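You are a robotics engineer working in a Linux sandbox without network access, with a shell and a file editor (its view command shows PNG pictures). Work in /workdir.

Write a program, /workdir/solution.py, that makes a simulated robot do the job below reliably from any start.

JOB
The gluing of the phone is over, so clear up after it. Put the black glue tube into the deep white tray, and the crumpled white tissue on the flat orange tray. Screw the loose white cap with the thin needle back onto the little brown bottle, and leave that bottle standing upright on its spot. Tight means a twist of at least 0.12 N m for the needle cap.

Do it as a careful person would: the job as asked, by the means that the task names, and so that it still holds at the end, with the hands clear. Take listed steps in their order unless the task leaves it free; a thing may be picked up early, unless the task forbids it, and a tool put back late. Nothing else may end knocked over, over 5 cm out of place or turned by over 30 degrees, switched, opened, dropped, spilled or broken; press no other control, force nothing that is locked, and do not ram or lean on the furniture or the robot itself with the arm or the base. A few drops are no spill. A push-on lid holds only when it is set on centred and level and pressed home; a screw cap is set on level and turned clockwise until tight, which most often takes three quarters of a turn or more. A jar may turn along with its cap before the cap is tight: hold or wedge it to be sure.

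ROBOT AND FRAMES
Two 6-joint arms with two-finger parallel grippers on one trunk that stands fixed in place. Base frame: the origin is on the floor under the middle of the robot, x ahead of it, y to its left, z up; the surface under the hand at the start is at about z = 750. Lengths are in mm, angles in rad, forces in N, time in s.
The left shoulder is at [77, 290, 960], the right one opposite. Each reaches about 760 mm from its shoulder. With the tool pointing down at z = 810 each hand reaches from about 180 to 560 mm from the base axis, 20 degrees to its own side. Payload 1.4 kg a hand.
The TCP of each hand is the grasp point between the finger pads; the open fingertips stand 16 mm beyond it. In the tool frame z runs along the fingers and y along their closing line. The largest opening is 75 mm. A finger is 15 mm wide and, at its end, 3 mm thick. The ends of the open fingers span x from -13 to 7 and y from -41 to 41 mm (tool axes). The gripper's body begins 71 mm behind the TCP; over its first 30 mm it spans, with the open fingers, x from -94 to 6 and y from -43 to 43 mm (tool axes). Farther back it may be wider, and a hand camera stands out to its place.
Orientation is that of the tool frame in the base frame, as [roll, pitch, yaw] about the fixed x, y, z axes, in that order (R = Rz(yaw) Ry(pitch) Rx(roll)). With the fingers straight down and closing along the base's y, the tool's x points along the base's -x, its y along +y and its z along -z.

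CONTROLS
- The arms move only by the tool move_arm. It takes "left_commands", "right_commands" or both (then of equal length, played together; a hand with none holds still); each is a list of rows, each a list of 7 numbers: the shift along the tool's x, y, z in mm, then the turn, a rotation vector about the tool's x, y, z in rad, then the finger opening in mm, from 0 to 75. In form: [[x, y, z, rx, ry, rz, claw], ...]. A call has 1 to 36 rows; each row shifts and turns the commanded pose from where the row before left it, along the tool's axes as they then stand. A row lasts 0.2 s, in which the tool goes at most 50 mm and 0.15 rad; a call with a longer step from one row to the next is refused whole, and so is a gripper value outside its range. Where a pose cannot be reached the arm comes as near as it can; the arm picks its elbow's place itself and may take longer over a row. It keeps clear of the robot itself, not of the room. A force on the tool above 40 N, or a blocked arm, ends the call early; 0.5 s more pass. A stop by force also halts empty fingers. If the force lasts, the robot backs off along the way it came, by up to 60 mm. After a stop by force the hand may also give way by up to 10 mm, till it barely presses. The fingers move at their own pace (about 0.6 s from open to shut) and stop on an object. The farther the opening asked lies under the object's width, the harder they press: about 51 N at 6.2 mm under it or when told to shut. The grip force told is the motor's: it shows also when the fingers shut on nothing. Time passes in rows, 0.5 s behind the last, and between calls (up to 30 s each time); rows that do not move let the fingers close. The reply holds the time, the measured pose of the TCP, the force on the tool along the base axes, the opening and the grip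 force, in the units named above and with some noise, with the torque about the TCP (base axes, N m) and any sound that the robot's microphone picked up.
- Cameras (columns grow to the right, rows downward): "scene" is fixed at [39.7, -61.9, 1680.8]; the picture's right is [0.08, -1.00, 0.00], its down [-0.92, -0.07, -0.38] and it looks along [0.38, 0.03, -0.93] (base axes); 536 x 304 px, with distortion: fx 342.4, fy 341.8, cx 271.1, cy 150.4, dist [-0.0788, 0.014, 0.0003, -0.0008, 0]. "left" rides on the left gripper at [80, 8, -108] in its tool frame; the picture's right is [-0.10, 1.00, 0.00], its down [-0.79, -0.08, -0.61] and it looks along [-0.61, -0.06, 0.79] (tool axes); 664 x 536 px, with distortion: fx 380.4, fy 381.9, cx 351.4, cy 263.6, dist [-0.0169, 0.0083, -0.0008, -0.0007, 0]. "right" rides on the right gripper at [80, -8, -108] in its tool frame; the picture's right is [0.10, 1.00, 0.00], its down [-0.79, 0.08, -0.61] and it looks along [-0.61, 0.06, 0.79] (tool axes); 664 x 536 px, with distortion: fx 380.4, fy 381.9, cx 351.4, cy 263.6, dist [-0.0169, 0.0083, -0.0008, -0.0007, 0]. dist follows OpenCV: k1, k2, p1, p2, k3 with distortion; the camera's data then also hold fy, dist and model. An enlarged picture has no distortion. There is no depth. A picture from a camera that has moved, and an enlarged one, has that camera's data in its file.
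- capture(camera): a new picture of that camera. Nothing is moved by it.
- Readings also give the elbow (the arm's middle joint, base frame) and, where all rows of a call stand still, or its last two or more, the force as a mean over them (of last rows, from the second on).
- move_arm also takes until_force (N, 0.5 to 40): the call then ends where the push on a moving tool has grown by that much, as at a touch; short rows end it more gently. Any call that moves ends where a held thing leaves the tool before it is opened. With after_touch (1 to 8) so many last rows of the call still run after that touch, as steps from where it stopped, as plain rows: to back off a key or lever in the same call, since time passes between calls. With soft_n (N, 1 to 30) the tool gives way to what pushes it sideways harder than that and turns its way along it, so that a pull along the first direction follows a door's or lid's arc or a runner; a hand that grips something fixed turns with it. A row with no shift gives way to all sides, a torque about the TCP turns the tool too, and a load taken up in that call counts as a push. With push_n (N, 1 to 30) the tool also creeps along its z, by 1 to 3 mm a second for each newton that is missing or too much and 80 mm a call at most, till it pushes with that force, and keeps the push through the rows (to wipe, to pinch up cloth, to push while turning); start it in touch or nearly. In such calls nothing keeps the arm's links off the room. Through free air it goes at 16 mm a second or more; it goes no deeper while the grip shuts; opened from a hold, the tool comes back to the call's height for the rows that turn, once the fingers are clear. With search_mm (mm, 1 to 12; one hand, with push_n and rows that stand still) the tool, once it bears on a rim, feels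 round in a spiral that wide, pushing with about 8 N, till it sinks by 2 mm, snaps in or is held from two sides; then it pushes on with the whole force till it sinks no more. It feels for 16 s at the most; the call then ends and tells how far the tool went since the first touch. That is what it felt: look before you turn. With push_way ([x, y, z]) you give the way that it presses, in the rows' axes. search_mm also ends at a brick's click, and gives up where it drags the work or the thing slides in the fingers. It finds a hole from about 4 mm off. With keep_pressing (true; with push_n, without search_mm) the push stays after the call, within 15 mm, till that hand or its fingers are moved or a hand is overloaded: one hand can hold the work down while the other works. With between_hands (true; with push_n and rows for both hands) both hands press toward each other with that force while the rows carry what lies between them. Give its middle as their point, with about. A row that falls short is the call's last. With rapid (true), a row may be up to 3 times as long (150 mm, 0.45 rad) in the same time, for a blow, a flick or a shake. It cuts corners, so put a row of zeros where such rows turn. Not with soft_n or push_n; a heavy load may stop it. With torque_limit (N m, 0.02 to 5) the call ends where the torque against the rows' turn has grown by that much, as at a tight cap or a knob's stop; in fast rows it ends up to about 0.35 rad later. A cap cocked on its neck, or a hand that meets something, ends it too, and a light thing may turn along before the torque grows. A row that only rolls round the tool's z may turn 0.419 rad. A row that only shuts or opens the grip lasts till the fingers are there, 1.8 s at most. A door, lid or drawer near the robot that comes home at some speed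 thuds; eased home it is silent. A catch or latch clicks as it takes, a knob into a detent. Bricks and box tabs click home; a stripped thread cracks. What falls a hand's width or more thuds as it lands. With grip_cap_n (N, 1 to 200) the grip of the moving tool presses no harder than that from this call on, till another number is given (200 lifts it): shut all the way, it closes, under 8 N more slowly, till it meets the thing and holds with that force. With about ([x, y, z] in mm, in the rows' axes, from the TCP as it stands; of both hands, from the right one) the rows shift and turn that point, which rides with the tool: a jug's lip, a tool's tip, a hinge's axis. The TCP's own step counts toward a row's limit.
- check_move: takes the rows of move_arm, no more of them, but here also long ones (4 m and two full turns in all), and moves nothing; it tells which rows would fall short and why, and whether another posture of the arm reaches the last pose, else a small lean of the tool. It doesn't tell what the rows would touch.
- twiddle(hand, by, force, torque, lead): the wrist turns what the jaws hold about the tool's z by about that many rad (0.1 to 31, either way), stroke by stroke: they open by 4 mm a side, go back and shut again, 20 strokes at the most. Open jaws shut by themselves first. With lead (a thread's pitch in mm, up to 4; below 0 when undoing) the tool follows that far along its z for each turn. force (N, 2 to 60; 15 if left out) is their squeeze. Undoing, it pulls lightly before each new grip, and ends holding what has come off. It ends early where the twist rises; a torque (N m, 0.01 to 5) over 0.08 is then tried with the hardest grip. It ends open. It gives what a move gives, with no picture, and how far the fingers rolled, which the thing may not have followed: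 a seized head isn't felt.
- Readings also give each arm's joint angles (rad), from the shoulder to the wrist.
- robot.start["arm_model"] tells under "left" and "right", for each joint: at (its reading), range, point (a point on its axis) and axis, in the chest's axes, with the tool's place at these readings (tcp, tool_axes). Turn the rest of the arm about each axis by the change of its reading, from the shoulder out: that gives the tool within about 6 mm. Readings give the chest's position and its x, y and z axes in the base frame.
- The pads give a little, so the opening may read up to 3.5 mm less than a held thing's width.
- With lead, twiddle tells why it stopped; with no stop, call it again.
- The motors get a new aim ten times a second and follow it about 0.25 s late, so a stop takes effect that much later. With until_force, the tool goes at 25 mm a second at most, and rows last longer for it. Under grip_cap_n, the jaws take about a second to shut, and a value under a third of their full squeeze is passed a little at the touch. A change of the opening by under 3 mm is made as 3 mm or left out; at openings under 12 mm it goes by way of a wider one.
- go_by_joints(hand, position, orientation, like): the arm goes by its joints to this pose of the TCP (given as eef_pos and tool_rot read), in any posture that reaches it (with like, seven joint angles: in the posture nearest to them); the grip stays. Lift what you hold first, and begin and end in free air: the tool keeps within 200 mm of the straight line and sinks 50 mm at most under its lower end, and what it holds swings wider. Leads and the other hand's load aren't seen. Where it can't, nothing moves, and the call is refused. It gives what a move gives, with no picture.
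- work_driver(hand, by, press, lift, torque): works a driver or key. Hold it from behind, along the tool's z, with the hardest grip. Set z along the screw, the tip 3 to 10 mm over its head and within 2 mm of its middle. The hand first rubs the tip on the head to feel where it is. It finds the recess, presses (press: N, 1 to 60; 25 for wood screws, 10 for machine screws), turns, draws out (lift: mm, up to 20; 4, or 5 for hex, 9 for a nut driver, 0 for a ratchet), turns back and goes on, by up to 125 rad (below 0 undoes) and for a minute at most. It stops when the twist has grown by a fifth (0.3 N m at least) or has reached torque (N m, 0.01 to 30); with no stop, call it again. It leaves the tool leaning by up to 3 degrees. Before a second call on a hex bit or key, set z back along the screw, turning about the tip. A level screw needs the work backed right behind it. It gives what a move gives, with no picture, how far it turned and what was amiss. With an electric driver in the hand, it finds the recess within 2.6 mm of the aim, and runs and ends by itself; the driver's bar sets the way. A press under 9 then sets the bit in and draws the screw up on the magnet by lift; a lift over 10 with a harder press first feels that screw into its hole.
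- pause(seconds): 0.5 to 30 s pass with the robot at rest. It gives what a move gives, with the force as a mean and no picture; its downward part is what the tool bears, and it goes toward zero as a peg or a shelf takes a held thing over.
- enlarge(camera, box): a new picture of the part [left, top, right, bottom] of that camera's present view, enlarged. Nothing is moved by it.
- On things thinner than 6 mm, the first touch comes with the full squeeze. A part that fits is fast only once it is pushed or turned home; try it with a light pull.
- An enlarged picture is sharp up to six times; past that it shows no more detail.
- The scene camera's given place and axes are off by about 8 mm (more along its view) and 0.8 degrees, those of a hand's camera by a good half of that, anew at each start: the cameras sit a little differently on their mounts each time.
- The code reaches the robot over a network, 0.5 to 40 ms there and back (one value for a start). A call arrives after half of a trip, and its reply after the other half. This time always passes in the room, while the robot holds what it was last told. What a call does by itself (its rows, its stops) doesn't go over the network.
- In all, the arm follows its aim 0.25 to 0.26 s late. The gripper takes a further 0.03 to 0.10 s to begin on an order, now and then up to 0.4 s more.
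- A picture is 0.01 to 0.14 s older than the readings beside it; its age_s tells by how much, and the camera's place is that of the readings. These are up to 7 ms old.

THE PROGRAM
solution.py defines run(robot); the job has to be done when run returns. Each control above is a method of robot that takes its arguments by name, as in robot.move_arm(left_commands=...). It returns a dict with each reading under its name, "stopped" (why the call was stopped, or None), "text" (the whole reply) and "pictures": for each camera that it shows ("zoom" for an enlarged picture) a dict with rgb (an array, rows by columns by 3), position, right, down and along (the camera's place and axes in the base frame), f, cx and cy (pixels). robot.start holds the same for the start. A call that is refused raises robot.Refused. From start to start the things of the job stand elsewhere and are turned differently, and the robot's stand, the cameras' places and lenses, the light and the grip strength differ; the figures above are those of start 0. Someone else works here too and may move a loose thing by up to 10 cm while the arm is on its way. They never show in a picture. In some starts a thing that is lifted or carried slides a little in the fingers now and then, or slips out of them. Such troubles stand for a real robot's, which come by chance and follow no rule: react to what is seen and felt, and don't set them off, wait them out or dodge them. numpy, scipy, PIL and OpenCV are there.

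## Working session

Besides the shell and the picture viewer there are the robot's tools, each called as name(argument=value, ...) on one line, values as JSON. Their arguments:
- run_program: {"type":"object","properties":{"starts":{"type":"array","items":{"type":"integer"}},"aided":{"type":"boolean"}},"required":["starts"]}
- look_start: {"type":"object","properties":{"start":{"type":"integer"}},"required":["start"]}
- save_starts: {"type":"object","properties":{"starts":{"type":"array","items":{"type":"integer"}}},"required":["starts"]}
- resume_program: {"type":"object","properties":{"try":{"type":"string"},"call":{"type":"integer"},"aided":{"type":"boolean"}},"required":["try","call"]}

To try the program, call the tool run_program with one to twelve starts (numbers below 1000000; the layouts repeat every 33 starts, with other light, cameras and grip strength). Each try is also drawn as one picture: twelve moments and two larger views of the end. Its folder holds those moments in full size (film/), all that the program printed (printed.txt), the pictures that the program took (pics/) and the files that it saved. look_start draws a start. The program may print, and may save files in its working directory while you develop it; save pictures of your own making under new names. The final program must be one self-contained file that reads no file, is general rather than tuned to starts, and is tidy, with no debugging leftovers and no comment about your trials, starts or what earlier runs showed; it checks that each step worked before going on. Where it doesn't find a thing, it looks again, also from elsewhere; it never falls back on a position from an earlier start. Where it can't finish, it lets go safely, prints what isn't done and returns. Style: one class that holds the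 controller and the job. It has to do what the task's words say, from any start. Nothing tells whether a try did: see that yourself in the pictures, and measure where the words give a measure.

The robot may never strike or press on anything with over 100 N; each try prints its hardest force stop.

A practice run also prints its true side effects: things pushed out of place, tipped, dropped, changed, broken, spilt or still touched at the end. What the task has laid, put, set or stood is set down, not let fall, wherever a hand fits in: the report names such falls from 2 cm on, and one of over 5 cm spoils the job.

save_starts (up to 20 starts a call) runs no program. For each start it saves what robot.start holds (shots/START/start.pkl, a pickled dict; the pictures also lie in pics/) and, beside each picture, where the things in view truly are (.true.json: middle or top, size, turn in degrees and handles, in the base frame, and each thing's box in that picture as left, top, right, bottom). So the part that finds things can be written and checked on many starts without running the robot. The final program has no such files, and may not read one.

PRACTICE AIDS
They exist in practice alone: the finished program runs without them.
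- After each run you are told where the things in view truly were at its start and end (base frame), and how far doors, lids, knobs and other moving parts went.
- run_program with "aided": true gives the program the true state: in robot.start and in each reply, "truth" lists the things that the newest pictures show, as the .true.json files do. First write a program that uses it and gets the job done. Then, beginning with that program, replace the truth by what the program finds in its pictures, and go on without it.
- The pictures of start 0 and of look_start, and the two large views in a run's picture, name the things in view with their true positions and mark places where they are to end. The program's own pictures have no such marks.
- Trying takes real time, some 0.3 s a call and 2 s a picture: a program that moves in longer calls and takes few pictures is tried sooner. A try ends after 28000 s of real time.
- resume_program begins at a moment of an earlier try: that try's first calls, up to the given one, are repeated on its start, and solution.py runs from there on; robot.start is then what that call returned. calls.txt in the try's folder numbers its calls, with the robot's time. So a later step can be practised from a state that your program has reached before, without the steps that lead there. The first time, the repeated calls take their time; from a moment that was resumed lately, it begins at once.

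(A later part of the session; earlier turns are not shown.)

```bash
cd /workdir; cat dev/p0_head.py dev/p1_geom.py
```

```text
"""Clears the bench after the gluing: tube into the white tray, tissue onto the orange tray, needle cap onto its bottle.

Poses are 4x4 matrices in the base frame, lengths in mm. The arms' readings are off by constant joint offsets and the
hand cameras sit off their given places, so both are first worked out from the pictures of a survey of the bench.
"""
from itertools import product
from types import SimpleNamespace as Bag

import cv2
import numpy as np
from scipy import ndimage
from scipy.optimize import least_squares
from scipy.spatial.transform import Rotation

HANDS = ("left", "right")
JOINTS = [0, 1, 3, 4, 5, 6]             # the readings that belong to real joints
FRICTION = np.array([4.5, 8.5, 6.5, 4, 4.5, 4.5]) * 1e-3    # how far each joint trails its command, in rad
GIVE = 1 / np.array([80, 80, 80, 10, 10, 10])               # how far each yields to a load, in rad / N m
FLEX = np.array([0.9, 0.9, 0.9, 8, 8, 8]) * 1e-3            # how far each gives unread under a load, in rad / N m
FINE = [1, 3, 4]                        # the joints that make the last small moves
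BACKLASH = 0.0022                       # half the free play of a joint, in rad
MASSES = np.array([1.47, 0.98, 0.47, 0.40, 0.72])           # of the links from the upper arm to the gripper, in kg
BENCH = 750.0
UP = np.array([0.0, 0.0, 1.0])
TIPS = [0, 0, 14]                       # between the fingertips, in the tool's frame

# Things that are round about their z: convex parts from the foot up, as ((radius, height), ...) and visible creases.
CAP = ((((9.2, 0.0), (9.2, 9.5), (7.6, 10.9)), ((1, False),)),
       (((4.95, 10.9), (4.4, 14.9), (1.85, 17.0)), ((1, False),)),
       (((0.44, 17.0), (0.44, 28.8)), ()))
BOTTLE = ((((14.0, 0.0), (15.6, 1.4), (15.6, 32.8), (14.1, 37.2), (9.8, 41.1), (6.0, 43.0)), ()),
          (((6.0, 43.0), (6.0, 49.0), (5.0, 49.0)), ((1, False), (2, True))))
TETHER = np.array([[-10, -2.4, 1.3], [-17, -2.9, -0.7], [-24, -2.6, -3.7], [-31, -1.8, -7.4], [-38, -1.0, -11.3],
                   [-45, -0.4, -15.0], [-51, 0.0, -18.0]])      # the stiff strap that leaves the cap toward its -x
CAP_LEAN = np.radians(18)               # the strap props the loose cap up so that it leans toward its +x


def loop(length, width, count, square=0.0):
    """Points round an ellipse, or round a rectangle when square is near 1."""
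    turns = (np.arange(count) + 0.5) * 2 * np.pi / count
    points = np.c_[np.cos(turns), np.sin(turns)]
    return points / (square * np.abs(points).max(1, keepdims=True) + 1 - square) * [length / 2, width / 2]


def rim(length, width, radius, step):
    """Evenly spaced points round a rectangle with rounded corners."""
    turns = np.linspace(0, 2 * np.pi, 41) + 0.01
    ways = np.c_[np.cos(turns), np.sin(turns)]
    points = np.sign(ways) * [length / 2 - radius, width / 2 - radius] + radius * ways
    along = np.r_[0, np.linalg.norm(np.diff(points, axis=0), axis=1).cumsum()]
    return np.stack([np.interp(np.arange(0, along[-1], step), along, values) for values in points.T], 1)


def sides(start, end, count):
    """Points on a line and on its mirror image."""
    line = np.linspace(start, end, count)
    return np.r_[line, line * [1, -1]]


TUBE, TISSUE, WHITE_TRAY, ORANGE_TRAY, BROWN_BOTTLE, NEEDLE_CAP = NAMES = (
    "glue tube", "tissue", "white tray", "orange tray", "bottle", "needle cap")
# The things from above: size, the level at which they are sharpest, the turn after which they look the same,
# and marks as (feature, weight, points).
KINDS = {
    TUBE: Bag(size=(142, 39, 28), level=12, symmetry=2 * np.pi, least=0.5, marks=(
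        ("dark", 0.45, np.r_[sides((-58, 14), (33, 9), 14), sides((-58, 5), (33, 3), 6)]),
        ("dark", -0.35, np.r_[sides((-66, 26), (42, 21), 14), sides((-70, 3), (-70, 16), 3), sides((46, 8), (46, 16), 3)]),
        ("bare", -0.1, sides((44, 3), (68, 3), 5)), ("bare", 0.1, sides((-84, 2), (-96, 8), 5)))),
    TISSUE: Bag(size=(80, 64, 22), level=12, symmetry=np.pi, least=0.4, marks=(
        ("white", 0.4, np.r_[loop(68, 52, 24), loop(44, 32, 12)]), ("white", -0.35, loop(92, 76, 28)),
        ("rough", 0.1, np.r_[loop(30, 24, 10), loop(12, 12, 4)]), ("bare", 0.15, loop(116, 100, 24)))),
    WHITE_TRAY: Bag(size=(215, 125, 32), level=32, symmetry=np.pi, least=0.3, marks=(
        ("ridge", 0.5, rim(211, 121, 11, 8)), ("ridge", -0.2, rim(196, 106, 5, 12)), ("plain", 0.15, rim(196, 106, 5, 16)),
        ("white", 0.08, rim(180, 90, 5, 16)), ("white", -0.07, rim(230, 140, 20, 16)))),
    ORANGE_TRAY: Bag(size=(118, 76, 11), level=9, symmetry=np.pi, least=0.5, marks=(
        ("orange", 0.5, loop(112, 70, 40, 0.9)), ("orange", -0.5, loop(125, 83, 40, 0.9)))),
    BROWN_BOTTLE: Bag(size=(32, 32, 72), level=20, symmetry=0.1, least=0.4, marks=(
        ("brown", 0.55, np.r_[loop(22, 22, 12), loop(8, 8, 4)]), ("brown", -0.2, loop(56, 56, 16)),
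        ("bare", 0.25, loop(84, 84, 20)))),
    NEEDLE_CAP: Bag(size=(20, 20, 31), level=8, symmetry=0.1, least=1.4, marks=(
        ("rough", 0.4, np.r_[loop(14, 14, 10), loop(5, 5, 4)]), ("plain", 0.15, loop(12, 12, 8)),
        ("bare", 0.45, np.r_[loop(46, 46, 16), loop(66, 66, 16)])))}
# How the things that go into the trays are held: the opening before, in and after the grip, the hardest squeeze, and
# how far above the touch they are let go.
GRIPS = {TUBE: Bag(wide=62, shut=0, loose=48, squeeze=28, above=0), TISSUE: Bag(wide=75, shut=26, loose=68, squeeze=28, above=10)}
PITCHES = np.radians([0, 10, 20, 30, 38, -10])
SEATED = 43.0                           # the height of the cap's foot when it is screwed down
PRESS = 12                              # in N, what keeps the standing bottle from turning along with its cap
TWIST = 0.25                            # in N m, twice what the cap needs
CAP_WIDE = 44                           # the opening with which the fingers go round the loose cap
MARGIN = 8                              # kept from everything that stands on the bench
CLUTTER = 90                            # the height taken for things that are not known
TALLEST = 125                           # the height at which they are passed over
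AREA = np.array([[440, 0], [300, 380]])     # the middle and half the size of the part of the bench in reach


class Setback(Exception):
    """A step did not work out."""


class ClearUp:
    def __init__(self, robot):
        self.robot = robot
        self.state = dict(robot.start)
        self.bench = BENCH
        self.things = {}
        self.clutter = None
        self.lost = False
        self.strap = 0.0                # the way that the strap points once the cap is on
        self.stand = None               # where the bottle stood before it was capped
        self.twist = 0.0                # the most that the cap has been turned with, in N m
        self.arms = {hand: self.read_arm(hand) for hand in HANDS}

    # ---------------------------------------------------------------- poses and kinematics

    @staticmethod
    def frame(position=(0, 0, 0), turn=(0, 0, 0)):
        """A pose from a position and a rotation vector or matrix."""
        pose = np.eye(4)
        turn = np.array(turn, float)
        pose[:3, :3] = turn if turn.ndim == 2 else cv2.Rodrigues(turn)[0]
        pose[:3, 3] = position
        return pose

    @staticmethod
    def turn_of(pose):
        return Rotation.from_matrix(pose[:3, :3]).as_rotvec()

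    @staticmethod
    def carry(pose, points):
        return np.asarray(points, float) @ pose[:3, :3].T + pose[:3, 3]

    @staticmethod
    def bearing(way):
        return np.arctan2(way[1], way[0])

    @staticmethod
    def wrap(angle, period=2 * np.pi):
        return (angle + period / 2) % period - period / 2

    def heading(self, pose):
        """The way that the camera of a tool at this pose faces."""
        return self.bearing(pose[:3, 1]) - np.pi / 2

    def tool(self, position, heading=0.0, pitch=0.0, roll=0.0):
        """A tool pose: the camera faces along the heading, and pitch swings the fingers from down to ahead."""
        return self.frame(position, Rotation.from_euler("ZYX", [heading, -pitch, roll]).as_matrix() * [-1, 1, -1])

    def shifted(self, pose, shift):
        return self.frame(shift) @ pose

    def reading(self, hand):
        turn = Rotation.from_euler("xyz", self.state[hand + "_tool_rot"]).as_matrix()
        return self.frame(self.state[hand + "_eef_pos"], turn)

    def joints(self, hand):
        """The joint readings, made finer by the tool's pose. The first joint bears no weight and lags by its play."""
        arm = self.arms[hand]
        angles = self.invert(hand, self.reading(hand), np.array(self.state[hand + "_joint angles"])[JOINTS])[0]
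        angles[0] = arm.swivel = np.clip(arm.swivel, angles[0] - BACKLASH, angles[0] + BACKLASH)
        return angles

    def camera_reading(self, picture):
        axes = np.array([picture["right"], picture["down"], picture["along"]]).T
        return self.frame(picture["position"], Rotation.from_matrix(axes).as_matrix())

    def read_arm(self, hand):
        model = self.state["arm_model"][hand]
        chest = self.frame(self.state["chest position"], np.array(self.state["chest axes"]).T)
        axes = np.array(model["axis"])[JOINTS] @ chest[:3, :3].T
        home = chest @ self.frame(model["tcp"], Rotation.from_matrix(np.array(model["tool_axes"]).T).as_matrix())
        mount = np.linalg.inv(self.reading(hand)) @ self.camera_reading(self.state["pictures"][hand])
        return Bag(at=np.array(model["at"])[JOINTS], limits=np.array(model["range"])[JOINTS], home=home,
                   axes=axes / np.linalg.norm(axes, axis=1, keepdims=True),
                   points=self.carry(chest, np.array(model["point"])[JOINTS]), given_mount=mount, mount=mount,
                   offsets=np.zeros(6), lead=np.zeros(6), press=0.0, swivel=model["at"][0], opening=75.0,
                   load=None, parked=False, side=1 if hand == "left" else -1)

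    def chain(self, hand, angles):
        """The tool's pose at these joint angles, and a point on each joint's axis with that axis."""
        arm, pose, points, axes = self.arms[hand], np.eye(4), [], []
        for point, axis, change in zip(arm.points, arm.axes, angles - arm.at):
            points.append(self.carry(pose, point))
            axes.append(pose[:3, :3] @ axis)
            turn = cv2.Rodrigues(axis * change)[0]
            pose = pose @ self.frame(point - turn @ point, turn)
        return pose @ arm.home, np.array(points), np.array(axes)

    def sag(self, hand, angles):
        """How far the arm's own weight turns each joint beyond its reading."""
        pose, points, axes = self.chain(hand, angles)
        middles = np.array([points[1:3].mean(0), points[2:4].mean(0), points[4], points[5], self.carry(pose, [-44, 0, -95])])
        levers = np.cross(axes[:, None], middles - points[:, None])[..., 2]
        loads = -9.81e-3 * np.triu(levers, -1) @ MASSES
        return FLEX * loads + BACKLASH * np.tanh(loads / 0.1)

    def invert(self, hand, pose, angles):
        for _ in range(20):
            now, points, axes = self.chain(hand, angles)
            miss = np.r_[pose[:3, 3] - now[:3, 3], 200 * cv2.Rodrigues(pose[:3, :3] @ now[:3, :3].T)[0].ravel()]
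            if np.linalg.norm(miss) < 0.02:
                return angles, True
            slope = np.r_[np.cross(axes, now[:3, 3] - points).T, 200 * axes.T]
            step = np.linalg.solve(slope.T @ slope + 20 * np.eye(6), slope.T @ miss)
            angles = angles + step * min(1.0, 0.5 / np.abs(step).max())
        return angles, False

    def solve(self, hand, pose):
        """The joint readings that truly put the tool at this pose, and their room to the limits (below 0: none)."""
        arm = self.arms[hand]
        outward, heading = self.bearing(pose[:3, 3] - arm.points[0]), self.heading(pose)
        first = np.array([-outward, 0.6, 1.7, 0.9, np.pi / 2, self.wrap(heading - outward)])
        angles, solved = self.invert(hand, pose, first)
        angles = angles - arm.offsets - self.sag(hand, angles - arm.offsets)
        angles -= 2 * np.pi * np.round((angles - arm.limits.mean(1)) / (2 * np.pi))
        room = min((angles - arm.limits[:, 0]).min(), (arm.limits[:, 1] - angles).min(), (angles[2] - 0.2) / 2)
        return angles, room if solved else -1.0

    def solve_or_fail(self, hand, pose):
        angles, room = self.solve(hand, pose)
        if room < 0:
            raise Setback(f"the {hand} arm does not reach {pose[:3, 3].round()}")
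        return angles

    def reaches(self, hand, *poses):
        return all(self.solve(hand, pose)[1] > 0.05 for pose in poses)

    def levers(self, hand, angles):
        """How the fingertips move with each joint, in mm / rad."""
        pose, points, axes = self.chain(hand, angles)
        return np.cross(axes, self.carry(pose, TIPS) - points)

    def true_tool(self, hand, angles=None):
        angles = self.joints(hand) if angles is None else angles
        return self.chain(hand, angles + self.arms[hand].offsets + self.sag(hand, angles))[0]

    # ---------------------------------------------------------------- moving

    def call(self, control, **arguments):
        reply = getattr(self.robot, control)(**arguments)
        self.state.update(reply)
        return reply

    def play(self, hand, postures, pace=1.0, rest=0, press=0.0, **options):
        """Takes the arm through these joint postures, from where it is. Tells why it was stopped, if it was.

        Friction keeps each joint behind its command, so the command leads it in the way that it is to go. It also
        leads the soft joints by what makes the fingertips press straight down with this force.
        """
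        def pressing(angles, force):
            return -1e-3 * force * GIVE * self.levers(hand, angles)[:, 2]

        arm, angles = self.arms[hand], self.joints(hand)
        arm.parked = False
        lead, aims = arm.lead, [angles + arm.lead + pressing(angles, arm.press)]
        for before, after in zip([angles, *postures], postures):
            way = np.sign(after - before) * (np.abs(after - before) > 0.001)
            lead = np.where(way * lead < 0.6 * FRICTION * way ** 2, way * FRICTION, lead)
            aims.append(after + lead + pressing(after, press))
        poses, rows = [self.chain(hand, aim)[0] for aim in aims], []
        for before, after in zip(poses, poses[1:]):
            step = np.linalg.inv(before) @ after
            turn = self.turn_of(step)
            count = int(max(np.linalg.norm(step[:3, 3]) / 45, np.linalg.norm(turn) / 0.14) / pace) + 1
            for k in range(count):
                shift = cv2.Rodrigues(-turn * k / count)[0] @ step[:3, 3] / count
                rows.append([*shift.tolist(), *(turn / count).tolist(), float(arm.opening)])
        rows += [[0.0] * 6 + [float(arm.opening)]] * rest
        stopped = None
        while rows and not stopped:
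            stopped = self.call("move_arm", **{hand + "_commands": rows[:36]}, **options)["stopped"]
            rows = rows[36:]
        arm.press = (press if postures else arm.press) * (not stopped)
        lag = aims[-1] - self.joints(hand) - pressing(aims[-1], arm.press)
        arm.lead = np.clip(lag, -2 * FRICTION, 2 * FRICTION) * (not stopped)
        return stopped

    def follow(self, hand, postures, **options):
        stopped = self.play(hand, postures, **options)
        if stopped:
            raise Setback(f"the {hand} arm was stopped: {stopped}")

    def postures(self, hand, poses):
        return [self.solve_or_fail(hand, pose) for pose in poses]

    def line(self, hand, pose, **options):
        """A straight move of the tool."""
        self.follow(hand, self.postures(hand, [pose]), **options)

    def between(self, hand, start, end):
        """Postures that lead evenly from one to another."""
        goal, here = self.chain(hand, end)[0], self.chain(hand, start)[0]
        span = max(np.linalg.norm(goal[:3, 3] - here[:3, 3]) / 34, np.abs(end - start).max() / 0.11,
                   np.linalg.norm(self.turn_of(np.linalg.inv(here) @ goal)) / 0.11)
        return list(np.linspace(start, end, int(span) + 2)[1:])

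    def swing(self, hand, pose):
        """A move through free air."""
        self.follow(hand, self.between(hand, self.joints(hand), self.solve_or_fail(hand, pose)), rest=1)

    def offset(self, hand, pose):
        """The way from the fingertips to where this pose has them."""
        return self.carry(pose, TIPS) - self.carry(self.true_tool(hand), TIPS)

    def inch(self, hand, pose, **options):
        """A small move of the fingertips to a pose. Joints stick and slip, so as few as will do take part."""
        angles = self.joints(hand)
        angles[FINE] += np.linalg.solve(self.levers(hand, angles)[FINE].T, self.offset(hand, pose))
        self.follow(hand, [angles], pace=0.15, rest=1, **options)

    def settle(self, hand, pose, within=0.8):
        """Corrects for the joints' friction and sag until the downward fingers are at the pose."""
        for _ in range(5):
            miss = np.linalg.norm(self.offset(hand, pose) * [1, 1, 0.6])
            if miss > 5 or np.linalg.norm(self.turn_of(np.linalg.inv(pose) @ self.true_tool(hand))) > 0.025:
                self.line(hand, pose, pace=0.3, rest=1)
            elif miss > within:
                self.inch(hand, pose)

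    def grip(self, hand, opening, **options):
        self.arms[hand].opening = opening
        self.play(hand, [], rest=2, **options)

    def relax(self, hand):
        """Sets the command to where the arm is, so that it does not spring when it lets go."""
        try:
            self.call("go_by_joints", hand=hand, position=self.state[hand + "_eef_pos"],
                      orientation=self.state[hand + "_tool_rot"], like=self.state[hand + "_joint angles"])
        except self.robot.Refused:
            self.play(hand, [self.joints(hand)])
        self.arms[hand].lead, self.arms[hand].press = np.zeros(6), 0.0

    def touch(self, hand, force=3, rows=7):
        """Creeps straight down until the hand, or what it holds, rests on something."""
        self.follow(hand, [], rest=rows, push_n=force, push_way=(-self.true_tool(hand)[2, :3]).tolist())
        self.relax(hand)
```

```bash
cd /workdir; cat dev/p2_cam.py dev/p3_fit.py
```

```text
    # ---------------------------------------------------------------- pictures

    def view_of(self, hand, picture):
        """A picture without distortion, with the joint readings of its moment."""
        rgb = np.ascontiguousarray(picture["rgb"], np.uint8)
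        lens = np.array([[picture["f"], 0, picture["cx"]], [0, picture.get("fy", picture["f"]), picture["cy"]], [0, 0, 1]])
        if "dist" in picture:
            maps = cv2.initUndistortRectifyMap(lens, np.array(picture["dist"]), None, lens, rgb.shape[1::-1], cv2.CV_32FC1)
            rgb = cv2.remap(rgb, *maps, cv2.INTER_CUBIC, borderMode=cv2.BORDER_REPLICATE)
        view = Bag(hand=hand, rgb=rgb, lens=lens, angles=self.joints(hand), opening=self.state[hand + "_opening"],
                   load=self.arms[hand].load)
        view.tool = self.true_tool(hand, view.angles)
        view.pose = view.tool @ self.arms[hand].mount
        return view

    def look(self, hand):
        return self.view_of(hand, self.robot.capture(camera=hand)["pictures"][hand])

    def zoom(self, hand, point, span):
        """An enlarged picture, some span mm high, round this point."""
        whole = self.view_of(hand, self.robot.start["pictures"][hand])
        size = np.array(whole.rgb.shape[1::-1])
        half = size / size[1] * span / 2 * whole.lens[0, 0] / np.linalg.norm(point - whole.pose[:3, 3])
        half = np.clip(half, size / 12, size / 2)
        middle = np.clip(self.project(whole, point), half, size - half)
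        box = np.r_[middle - half, middle + half].round().astype(int).tolist()
        return self.view_of(hand, self.robot.enlarge(camera=hand, box=box)["pictures"]["zoom"])

    @staticmethod
    def project(view, points):
        local = (np.asarray(points, float) - view.pose[:3, 3]) @ view.pose[:3, :3] @ view.lens.T
        return local[..., :2] / np.maximum(local[..., 2:], 1e-3)

    @staticmethod
    def rays(view, pixels):
        pixels = np.asarray(pixels, float)
        return np.concatenate([pixels, np.ones_like(pixels[..., :1])], -1) @ np.linalg.inv(view.lens).T @ view.pose[:3, :3].T

    def on_level(self, view, pixels, height):
        """Where the rays through these pixels meet a level plane."""
        rays, eye = self.rays(view, pixels), view.pose[:3, 3]
        return eye + rays * (height - eye[2]) / np.minimum(rays[..., 2:], -1e-3)

    # ---------------------------------------------------------------- calibration

    def find_gripper(self, hand, views):
        """Marks the open gripper, which is dark in all of these pictures, and finds its two fingertips."""
        arm = self.arms[hand]
        greys = np.array([cv2.cvtColor(view.rgb, cv2.COLOR_RGB2GRAY) for view in views], np.float32)
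        greys /= np.percentile(greys[:, :260], 70, axis=(1, 2), keepdims=True)
        grey = np.sort(greys, axis=0)[-2]
        labels = ndimage.label(grey < 0.62)[0]
        body = labels == np.bincount(labels[-100:][labels[-100:] > 0]).argmax()
        arm.free = cv2.dilate(ndimage.binary_fill_holes(body).astype(np.uint8), np.ones((9, 9))) == 0
        arm.tips = []
        for side in (-1, 1):
            point = np.array([7.0, side * (views[0].opening / 2 + 1.7), 16.0])
            corner = self.project(views[0], self.carry(views[0].tool, point)).astype(int) - 55
            patch = np.s_[corner[1]:corner[1] + 110, corner[0]:corner[0] + 110]
            fine = cv2.resize(grey[patch], None, fx=4, fy=4, interpolation=cv2.INTER_CUBIC)
            near = cv2.resize(cv2.dilate(body[patch].astype(np.uint8), np.ones((3, 3))), None, fx=4, fy=4) > 0
            rows, columns = np.nonzero(near & (fine < (np.median(fine[~near]) + np.median(fine[near])) / 2))
            tip = np.array([columns[rows < rows.min() + 14].mean() + 0.5, rows.min()]) / 4 - 0.5 + corner
            arm.tips.append((point, (np.linalg.inv(views[0].lens) @ [*tip, 1])[:2]))

    def match(self, views):
        """Spots seen in three or more pictures, as rows of (picture, spot, x / z, y / z in the camera)."""
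        sift, matcher, spots, root = cv2.SIFT_create(900, contrastThreshold=0.02), cv2.BFMatcher(), [], {}
        for view in views:
            grey = cv2.cvtColor(view.rgb, cv2.COLOR_RGB2GRAY)
            keys, marks = sift.detectAndCompute(grey, self.arms[view.hand].free.astype(np.uint8))
            pixels = np.array([key.pt for key in keys]).reshape(-1, 2) - 0.25
            spots.append(((pixels - view.lens[:2, 2]) / np.diag(view.lens)[:2], marks, self.on_level(view, pixels, BENCH + 20)))

        def find(spot):
            while root.setdefault(spot, spot) != spot:
                spot = root[spot]
            return spot

        for i, (here, marks, places) in enumerate(spots):
            for j, (there, others, other_places) in enumerate(spots[:i]):
                if min(len(here), len(there)) < 12:
                    continue
                pairs = np.array([(best.queryIdx, best.trainIdx) for best, second in matcher.knnMatch(marks, others, k=2)
                                  if best.distance < 0.75 * second.distance], int).reshape(-1, 2)
                pairs = pairs[np.linalg.norm(places[pairs[:, 0]] - other_places[pairs[:, 1]], axis=1) < 150]
                if len(pairs) < 12:
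                    continue
                agree = cv2.findEssentialMat(here[pairs[:, 0]], there[pairs[:, 1]], np.eye(3), cv2.RANSAC, 0.999, 0.003)[1]
                if agree is not None and agree.sum() >= 10:
                    for a, b in pairs[agree.ravel() > 0].tolist():
                        root[find((i, a))] = find((j, b))
        tracks = {}
        for spot in list(root):
            tracks.setdefault(find(spot), []).append(spot)
        tracks = [track for track in tracks.values() if 3 <= len(track) == len({i for i, _ in track})]
        return np.array([(i, n, *spots[i][0][k]) for n, track in enumerate(tracks) for i, k in track]).reshape(-1, 4)

    def calibrate(self, views):
        """Bundle adjustment for each arm's joint offsets and camera mount, with a little play in every picture."""
        for hand in HANDS:
            self.find_gripper(hand, [view for view in views if view.hand == hand])
        seen = self.match(views)
        if len(seen) < 100:
            raise Setback("the pictures share too little to calibrate the arms")
        which, spot, where = seen[:, 0].astype(int), seen[:, 1].astype(int), seen[:, 2:]
        focal, count = views[0].lens[0, 0], spot.max() + 1
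        spread = np.array(([0.02, 0.005, 0.005, 0.03, 0.03, 0.04, 4, 4, 7] + [0.005] * 3) * 2 + [0.0013] * 6 * len(views))
        sagged = [view.angles + self.sag(view.hand, view.angles) for view in views]
        columns = np.array([np.r_[12 * HANDS.index(view.hand) + np.arange(12), 24 + 6 * i + np.arange(6)]
                            for i, view in enumerate(views)])

        def mount(hand, own):
            return self.arms[hand].given_mount @ self.frame(own[6:9], own[9:12])

        def cameras(values):
            return np.array([self.chain(view.hand, angles + own[:6] + own[12:])[0] @ mount(view.hand, own)
                             for view, angles, own in zip(views, sagged, values)])

        def errors(poses, points):
            local = np.einsum("nij,ni->nj", poses[which, :3, :3], points[spot] - poses[which, :3, 3])
            return (local[:, :2] / np.maximum(local[:, 2:], 20) - where) * focal / 0.5

        def tip_errors(values):
            found = []
            for k, hand in enumerate(HANDS):
                for point, ray in self.arms[hand].tips:
                    local = self.carry(np.linalg.inv(mount(hand, values[12 * k:])), point)
                    found += list((local[:2] / local[2] - ray) * focal / 0.3)
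            return np.array(found)

        def per_spot(values):
            total = np.zeros((count, *values.shape[1:]))
            np.add.at(total, spot, values)
            return total

        values = np.zeros(len(spread))
        poses = cameras(values[columns])
        rays = np.einsum("nij,nj->ni", poses[which, :3, :3], np.c_[where, np.ones(len(where))])
        points = per_spot(poses[which, :3, 3] + rays * (BENCH + 20 - poses[which, 2, 3:]) / np.minimum(rays[:, 2:], -0.1))
        points /= np.bincount(spot)[:, None]
        for step in range(18):
            poses = cameras(values[columns])
            error = errors(poses, points)
            weight = 1 / np.sqrt(1 + (error ** 2).sum(1, keepdims=True) / max(1.5, 60 * 0.7 ** step) ** 2)
            by_camera = np.zeros((len(seen), 2, len(values)))
            for k, nudge in enumerate(np.eye(18) * 1e-3):
                moved = errors(cameras(values[columns] + nudge * spread[columns]), points)
                by_camera[np.arange(len(seen)), :, columns[which, k]] = (moved - error) / 1e-3 * weight
            by_point = np.stack([(errors(poses, points + nudge) - error) / 0.01 * weight for nudge in np.eye(3) * 0.01], -1)
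            error, tips = error * weight, tip_errors(values)
            by_tip = np.stack([(tip_errors(values + nudge) - tips) / 1e-3 for nudge in np.diag(spread) * 1e-3], -1)
            inverse = np.linalg.inv(per_spot(by_point.transpose(0, 2, 1) @ by_point) + 1e-4 * np.eye(3))
            link = per_spot(by_camera.transpose(0, 2, 1) @ by_point)
            pull = per_spot(np.einsum("nai,na->ni", by_point, error))
            flat = by_camera.reshape(-1, len(values))
            normal = flat.T @ flat + by_tip.T @ by_tip + np.eye(len(values))
            normal -= np.tensordot(link @ inverse, link, ([0, 2], [0, 2]))
            slope = flat.T @ error.ravel() + by_tip.T @ tips + values / spread - np.einsum("pik,pk->i", link @ inverse, pull)
            change = -np.linalg.solve(normal, slope)
            values += change * spread
            points -= np.einsum("pij,pj->pi", inverse, pull + change @ link)
        for k, hand in enumerate(HANDS):
            self.arms[hand].offsets, self.arms[hand].mount = values[12 * k:12 * k + 6], mount(hand, values[12 * k:])
        for view, pose in zip(views, cameras(values[columns])):
            view.pose, view.tool = pose, pose @ np.linalg.inv(self.arms[view.hand].mount)
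        heights = points[np.linalg.norm(points[:, :2] - AREA[0], axis=1) < 500, 2]
        self.bench = float(np.clip(np.percentile(heights[np.abs(heights - BENCH) < 12], 30), BENCH - 8, BENCH + 4))
        self.dbg = Bag(values=values, points=points, err=errors(poses, points) * .5, which=which, spot=spot, cov=np.linalg.inv(normal), spread=spread)  # DBG

    def park(self, hand):
        arm = self.arms[hand]
        if not arm.parked:
            self.travel(hand, self.tool([250, 330 * arm.side, 970], 0, 0.15))
            arm.parked = True

    def make_way(self, hand):
        self.park(HANDS[hand == "left"])

    def survey(self):
        """Pictures of the whole bench from both hands, in postures that differ in every joint."""
        stations = ((230, 250, 970, 15, 3, 0), (400, 310, 970, -5, 25, 12), (400, 330, 940, -65, 12, -8),
                    (440, 150, 980, -25, 32, -10), (390, 90, 940, 50, 18, 10), (400, -20, 950, -5, 12, -10),
                    (270, 0, 960, -35, 0, 8), (300, 120, 930, -95, 22, 0), (350, 170, 980, 5, 42, 0))
        views = []
        for hand in HANDS:
            self.make_way(hand)
            side = self.arms[hand].side
            for x, y, z, *angles in stations:
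                self.swing(hand, self.tool([x, y * side, z], *np.radians(angles) * [side, 1, side]))
                views.append(self.look(hand))
        return views

    # ---------------------------------------------------------------- fitting round things to a picture

    def outline(self, view, shape, pose, step=4.0):
        """Points (in the thing's frame) on the visible edges of a round thing, and the edges' normals in the picture."""
        angles = np.arange(48) * np.pi / 24
        circle = np.c_[np.cos(angles), np.sin(angles)]
        eye = self.carry(np.linalg.inv(pose), view.pose[:3, 3])
        facing = circle @ eye[:2] > 0.35 * np.linalg.norm(eye[:2])
        points, normals, nearer = [], [], []
        for profile, creases in shape[::-1]:
            rings = np.concatenate([np.c_[radius * circle, np.full(48, height)] for radius, height in profile])
            pixels = self.project(view, self.carry(pose, rings)).astype(np.float32)
            hull = cv2.convexHull(pixels, returnPoints=False)[:, 0]
            sides = list(zip(hull, np.roll(hull, -1)))
            for ring, whole in creases:
                index = 48 * ring + np.arange(48)
                sides += list(zip(index[facing | whole], np.roll(index, -1)[facing | whole]))
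            ahead = 0.0
            for a, b in sides:
                along = pixels[b] - pixels[a]
                length = max(float(np.linalg.norm(along)), 1e-6)
                for share in np.arange(ahead, length, step) / length:
                    pixel = (pixels[a] + share * along).tolist()
                    if all(cv2.pointPolygonTest(other, pixel, True) < -step / 2 for other in nearer):
                        points.append(rings[a] + share * (rings[b] - rings[a]))
                        normals.append([along[1] / length, -along[0] / length])
                ahead = (ahead - length) % step
            nearer.append(pixels[hull])
        return np.array(points).reshape(-1, 3), np.array(normals).reshape(-1, 2)

    @staticmethod
    def tones(view, blur=1.0):
        """The picture in logarithms, where contrasts do not depend on the light."""
        return cv2.GaussianBlur(np.log(view.rgb.astype(np.float32) + 20), (0, 0), blur)

    @staticmethod
    def sample(image, pixels):
        return cv2.remap(image, np.asarray(pixels, np.float32), None, cv2.INTER_LINEAR, borderMode=cv2.BORDER_REPLICATE)

    def edges(self, tones, pixels, normals, reach):
        """The nearest clear edge along each normal, and its contrast."""
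        steps = np.arange(-reach - 1, reach + 1.01, 0.5)
        across, along = pixels[:, None] + steps[:, None] * normals[:, None], normals[:, None, ::-1] * [1, -1]
        profile = sum(self.sample(tones, across + k * along) for k in (-2, 0, 2)) / 3
        contrast, steps = np.linalg.norm(profile[:, 4:] - profile[:, :-4], axis=2), steps[2:-2]
        liking = np.minimum(contrast, 0.12 + 0.1 * contrast) * np.exp(-(steps / reach) ** 2)
        peak = (contrast[:, 1:-1] >= contrast[:, :-2]) & (contrast[:, 1:-1] >= contrast[:, 2:])
        best, rows = (liking[:, 1:-1] * peak).argmax(1) + 1, np.arange(len(pixels))
        before, top, after = (contrast[rows, best + k] for k in (-1, 0, 1))
        fine = np.clip(0.25 * (before - after) / np.minimum(before - 2 * top + after, -1e-9), -0.25, 0.25)
        return pixels + normals * (steps[best] + fine)[:, None], top * peak[rows, best - 1]

    def fit(self, view, shape, pose, spread, hidden=None, reaches=(10, 8, 6, 4, 3, 3)):
        """Fits a round thing's place and lean to the picture's edges. spread: how far each may be off, in its frame.

        Returns the pose and the share of the outline that lies on edges.
        """
        tones, size = self.tones(view), np.array(view.rgb.shape[1::-1])
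        change, spread, share = np.zeros(5), np.array(spread, float), 0.0

        def moved(change):
            return pose @ self.frame(change[:3], [*change[3:], 0])

        for reach in reaches:
            points, normals = self.outline(view, shape, moved(change))
            pixels = self.project(view, self.carry(moved(change), points))
            shown = ((pixels > 3) & (pixels < size - 4)).all(1)
            if hidden is not None:
                shown[shown] = ~hidden[pixels[shown, 1].astype(int), pixels[shown, 0].astype(int)]
            if shown.sum() < 25:
                return moved(change), 0.0
            points, normals = points[shown], normals[shown]
            found, contrast = self.edges(tones, pixels[shown], normals, reach)

            def gaps(change):
                return ((self.project(view, self.carry(moved(change), points)) - found) * normals).sum(1)

            for _ in range(3):
                gap = gaps(change)
                weight = np.minimum(contrast / 0.05, 1) / np.hypot(1, gap / (reach / 4)) / max(1.5, reach / 2)
                slope = np.stack([(gaps(change + nudge) - gap) / 1e-3 for nudge in np.diag(spread) * 1e-3], 1) * weight[:, None]
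                change = change - spread * np.linalg.solve(slope.T @ slope + np.eye(5), slope.T @ (gap * weight) + change / spread)
            share = float(np.mean((np.abs(gaps(change)) < 1.2) & (contrast > 0.02)))
        return moved(change), share

    @staticmethod
    def slide(terms, reach):
        """Slides sets of pixels over their feature maps together. Returns the weighted sum of their means for each shift."""
        sides = 2 * np.broadcast_to(reach, 2) + 1
        total = np.zeros(sides[::-1], np.float32)
        for weight, image, pixels in terms:
            image = image * np.float32(weight / len(pixels))
            for corner in np.round(pixels).astype(int) - reach:
                (x0, y0), (x1, y1) = np.maximum(-corner, 0), np.clip(image.shape[::-1] - corner, 0, sides)
                if x0 < x1 and y0 < y1:
                    total[y0:y1, x0:x1] += image[corner[1] + y0:corner[1] + y1, corner[0] + x0:corner[0] + x1]
        return total

    def scale(self, view, point):
        """Pixels to the millimetre at this point."""
        return view.lens[0, 0] / ((point - view.pose[:3, 3]) @ view.pose[:3, 2])

    @staticmethod
    def shrunk(view, factor):
        small = Bag(**vars(view))
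        small.rgb = cv2.resize(view.rgb, None, fx=factor, fy=factor, interpolation=cv2.INTER_AREA)
        small.lens = np.array([[factor, 0, factor / 2 - 0.5], [0, factor, factor / 2 - 0.5], [0, 0, 1]]) @ view.lens
        return small

    def edge_terms(self, view, shape, pose, maps):
        """An outline's pixels, sorted to the maps of edges that run their way."""
        points, normals = self.outline(view, shape, pose, 2.5)
        pixels = self.project(view, self.carry(pose, points))
        bins = np.round(np.arctan2(normals[:, 1], normals[:, 0]) / np.pi * len(maps)).astype(int) % len(maps)
        return [(np.mean(bins == k), image, pixels[bins == k]) for k, image in enumerate(maps) if (bins == k).any()]

    def edge_maps(self, view, full):
        """For six directions, how clear an edge lies across it, from 0 to 1 at this contrast a pixel."""
        tones = self.tones(view, 0.8)
        right, down = cv2.Sobel(tones, -1, 1, 0) / 8, cv2.Sobel(tones, -1, 0, 1) / 8
        slopes = [np.linalg.norm(right * np.cos(a) + down * np.sin(a), axis=2) for a in np.arange(6, dtype=np.float32) * np.pi / 6]
        clear = [np.clip((slopes[k] - slopes[k - 3]) / full, -0.5, 1).astype(np.float32) for k in range(6)]
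        return [cv2.GaussianBlur(cv2.dilate(image, np.ones((2, 2))), (0, 0), 0.8) for image in clear]

    def cap_maps(self, view, scale):
        """Where the picture is like the needle (thin and dark) and like the strap (thin and bluer than around)."""
        tones = self.tones(view, 0.6)
        grey, blue = tones.mean(2), cv2.GaussianBlur(tones[..., 2] + tones[..., 1] - 2 * tones[..., 0], (0, 0), max(0.5 * scale, 0.8))

        def disc(width):
            return cv2.getStructuringElement(cv2.MORPH_ELLIPSE, (2 * int(width * scale / 2) + 3,) * 2)

        needle = np.clip(cv2.morphologyEx(grey, cv2.MORPH_BLACKHAT, disc(2.0)) / 0.4, 0, 1)
        strap = np.clip(cv2.morphologyEx(blue, cv2.MORPH_TOPHAT, disc(6.0)) / 0.2, 0, 1)
        return cv2.dilate(needle, np.ones((2, 2))), cv2.GaussianBlur(cv2.dilate(strap, disc(2.0)), (0, 0), scale)

    def resting_cap(self, place, heading):
        turn = Rotation.from_euler("ZY", [heading, CAP_LEAN]).as_matrix()
        return self.frame([place[0], place[1], self.bench + CAP[0][0][0][0] * np.sin(CAP_LEAN)], turn)

    def slid(self, view, pose, terms, reach):
        """The pose, moved at its height to where its pixels suit their maps best, and how well they do."""
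        total, moved = self.slide(terms, reach), pose.copy()
        shift = np.array(np.unravel_index(total.argmax(), total.shape))[::-1] - reach
        moved[:3, 3] = self.on_level(view, self.project(view, pose[:3, 3]) + shift, pose[2, 3])
        return moved, float(total.max())

    def find_cap(self, view, guesses, reach, spread=(4, 4, 4, 0.12, 0.08), hidden=None):
        """The cap in an enlarged picture, turned like one of the guessed poses and within reach mm of it."""
        small = self.shrunk(view, min(1.0, 3.0 / self.scale(view, guesses[0][:3, 3])))
        scale = self.scale(small, guesses[0][:3, 3])
        edges, (needle, strap) = self.edge_maps(small, 0.04), self.cap_maps(small, scale)
        marks = ((1, needle, np.outer(np.linspace(18, 28, 8), UP)), (-0.3, needle, np.outer([30.5, 32], UP)), (1, strap, TETHER))
        best = (-1.0, None)
        for pose in guesses:
            for span in (reach, 4):
                terms = [(weight, image, self.project(small, self.carry(pose, points))) for weight, image, points in marks]
                pose, score = self.slid(small, pose, terms + self.edge_terms(small, CAP, pose, edges), int(span * scale))
            best = max(best, (score, pose), key=lambda found: found[0])
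        pose, share = self.fit(view, CAP, best[1], spread, hidden)
        return pose, share, best[0]

    def find_bottle(self, view, guess, reach, hidden=None, lean=0.03):
        """The upright bottle in an enlarged picture, within reach mm of the guess."""
        small = self.shrunk(view, min(1.0, 2.0 / self.scale(view, guess)))
        scale, pose, tones = self.scale(small, guess), self.frame(guess), self.tones(small)
        edges = self.edge_maps(small, 0.06)
        brown = tones[..., 0] - tones[..., 2]
        brown = np.clip((brown - np.median(brown)) / 0.15, 0, 1)
        for span in (reach, 4):
            body = self.project(small, self.carry(pose, [[x, y, z] for x in (-8, 8) for y in (-8, 8) for z in (5, 15, 25, 35)]))
            pose, score = self.slid(small, pose, self.edge_terms(small, BOTTLE, pose, edges) + [(1, brown, body)], int(span * scale))
        pose, share = self.fit(view, BOTTLE, pose, [4, 4, 4, lean, lean], hidden)
        return pose, share, score

    def covered(self, view, solids=()):
        """The part of a picture that the gripper and these other solids may cover."""
        mask, half = np.zeros(view.rgb.shape[:2], np.uint8), view.opening / 2
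        parts = [[(x, side * (half + y), z) for z, back, wide in ((16.5, -4, 4), (-45, -85, 26), (-66, -95, 26))
                  for x in (back, 7.5) for y in (-0.5, wide)] for side in (-1, 1)]
        parts.append(list(product((-94, 6), (-48, 48), (-59, -100))))
        for solid in [self.carry(view.tool, part) for part in parts] + list(solids):
            cv2.fillConvexPoly(mask, cv2.convexHull(np.clip(self.project(view, solid), -9e3, 9e3).astype(np.int32)), 1)
        return mask > 0
```

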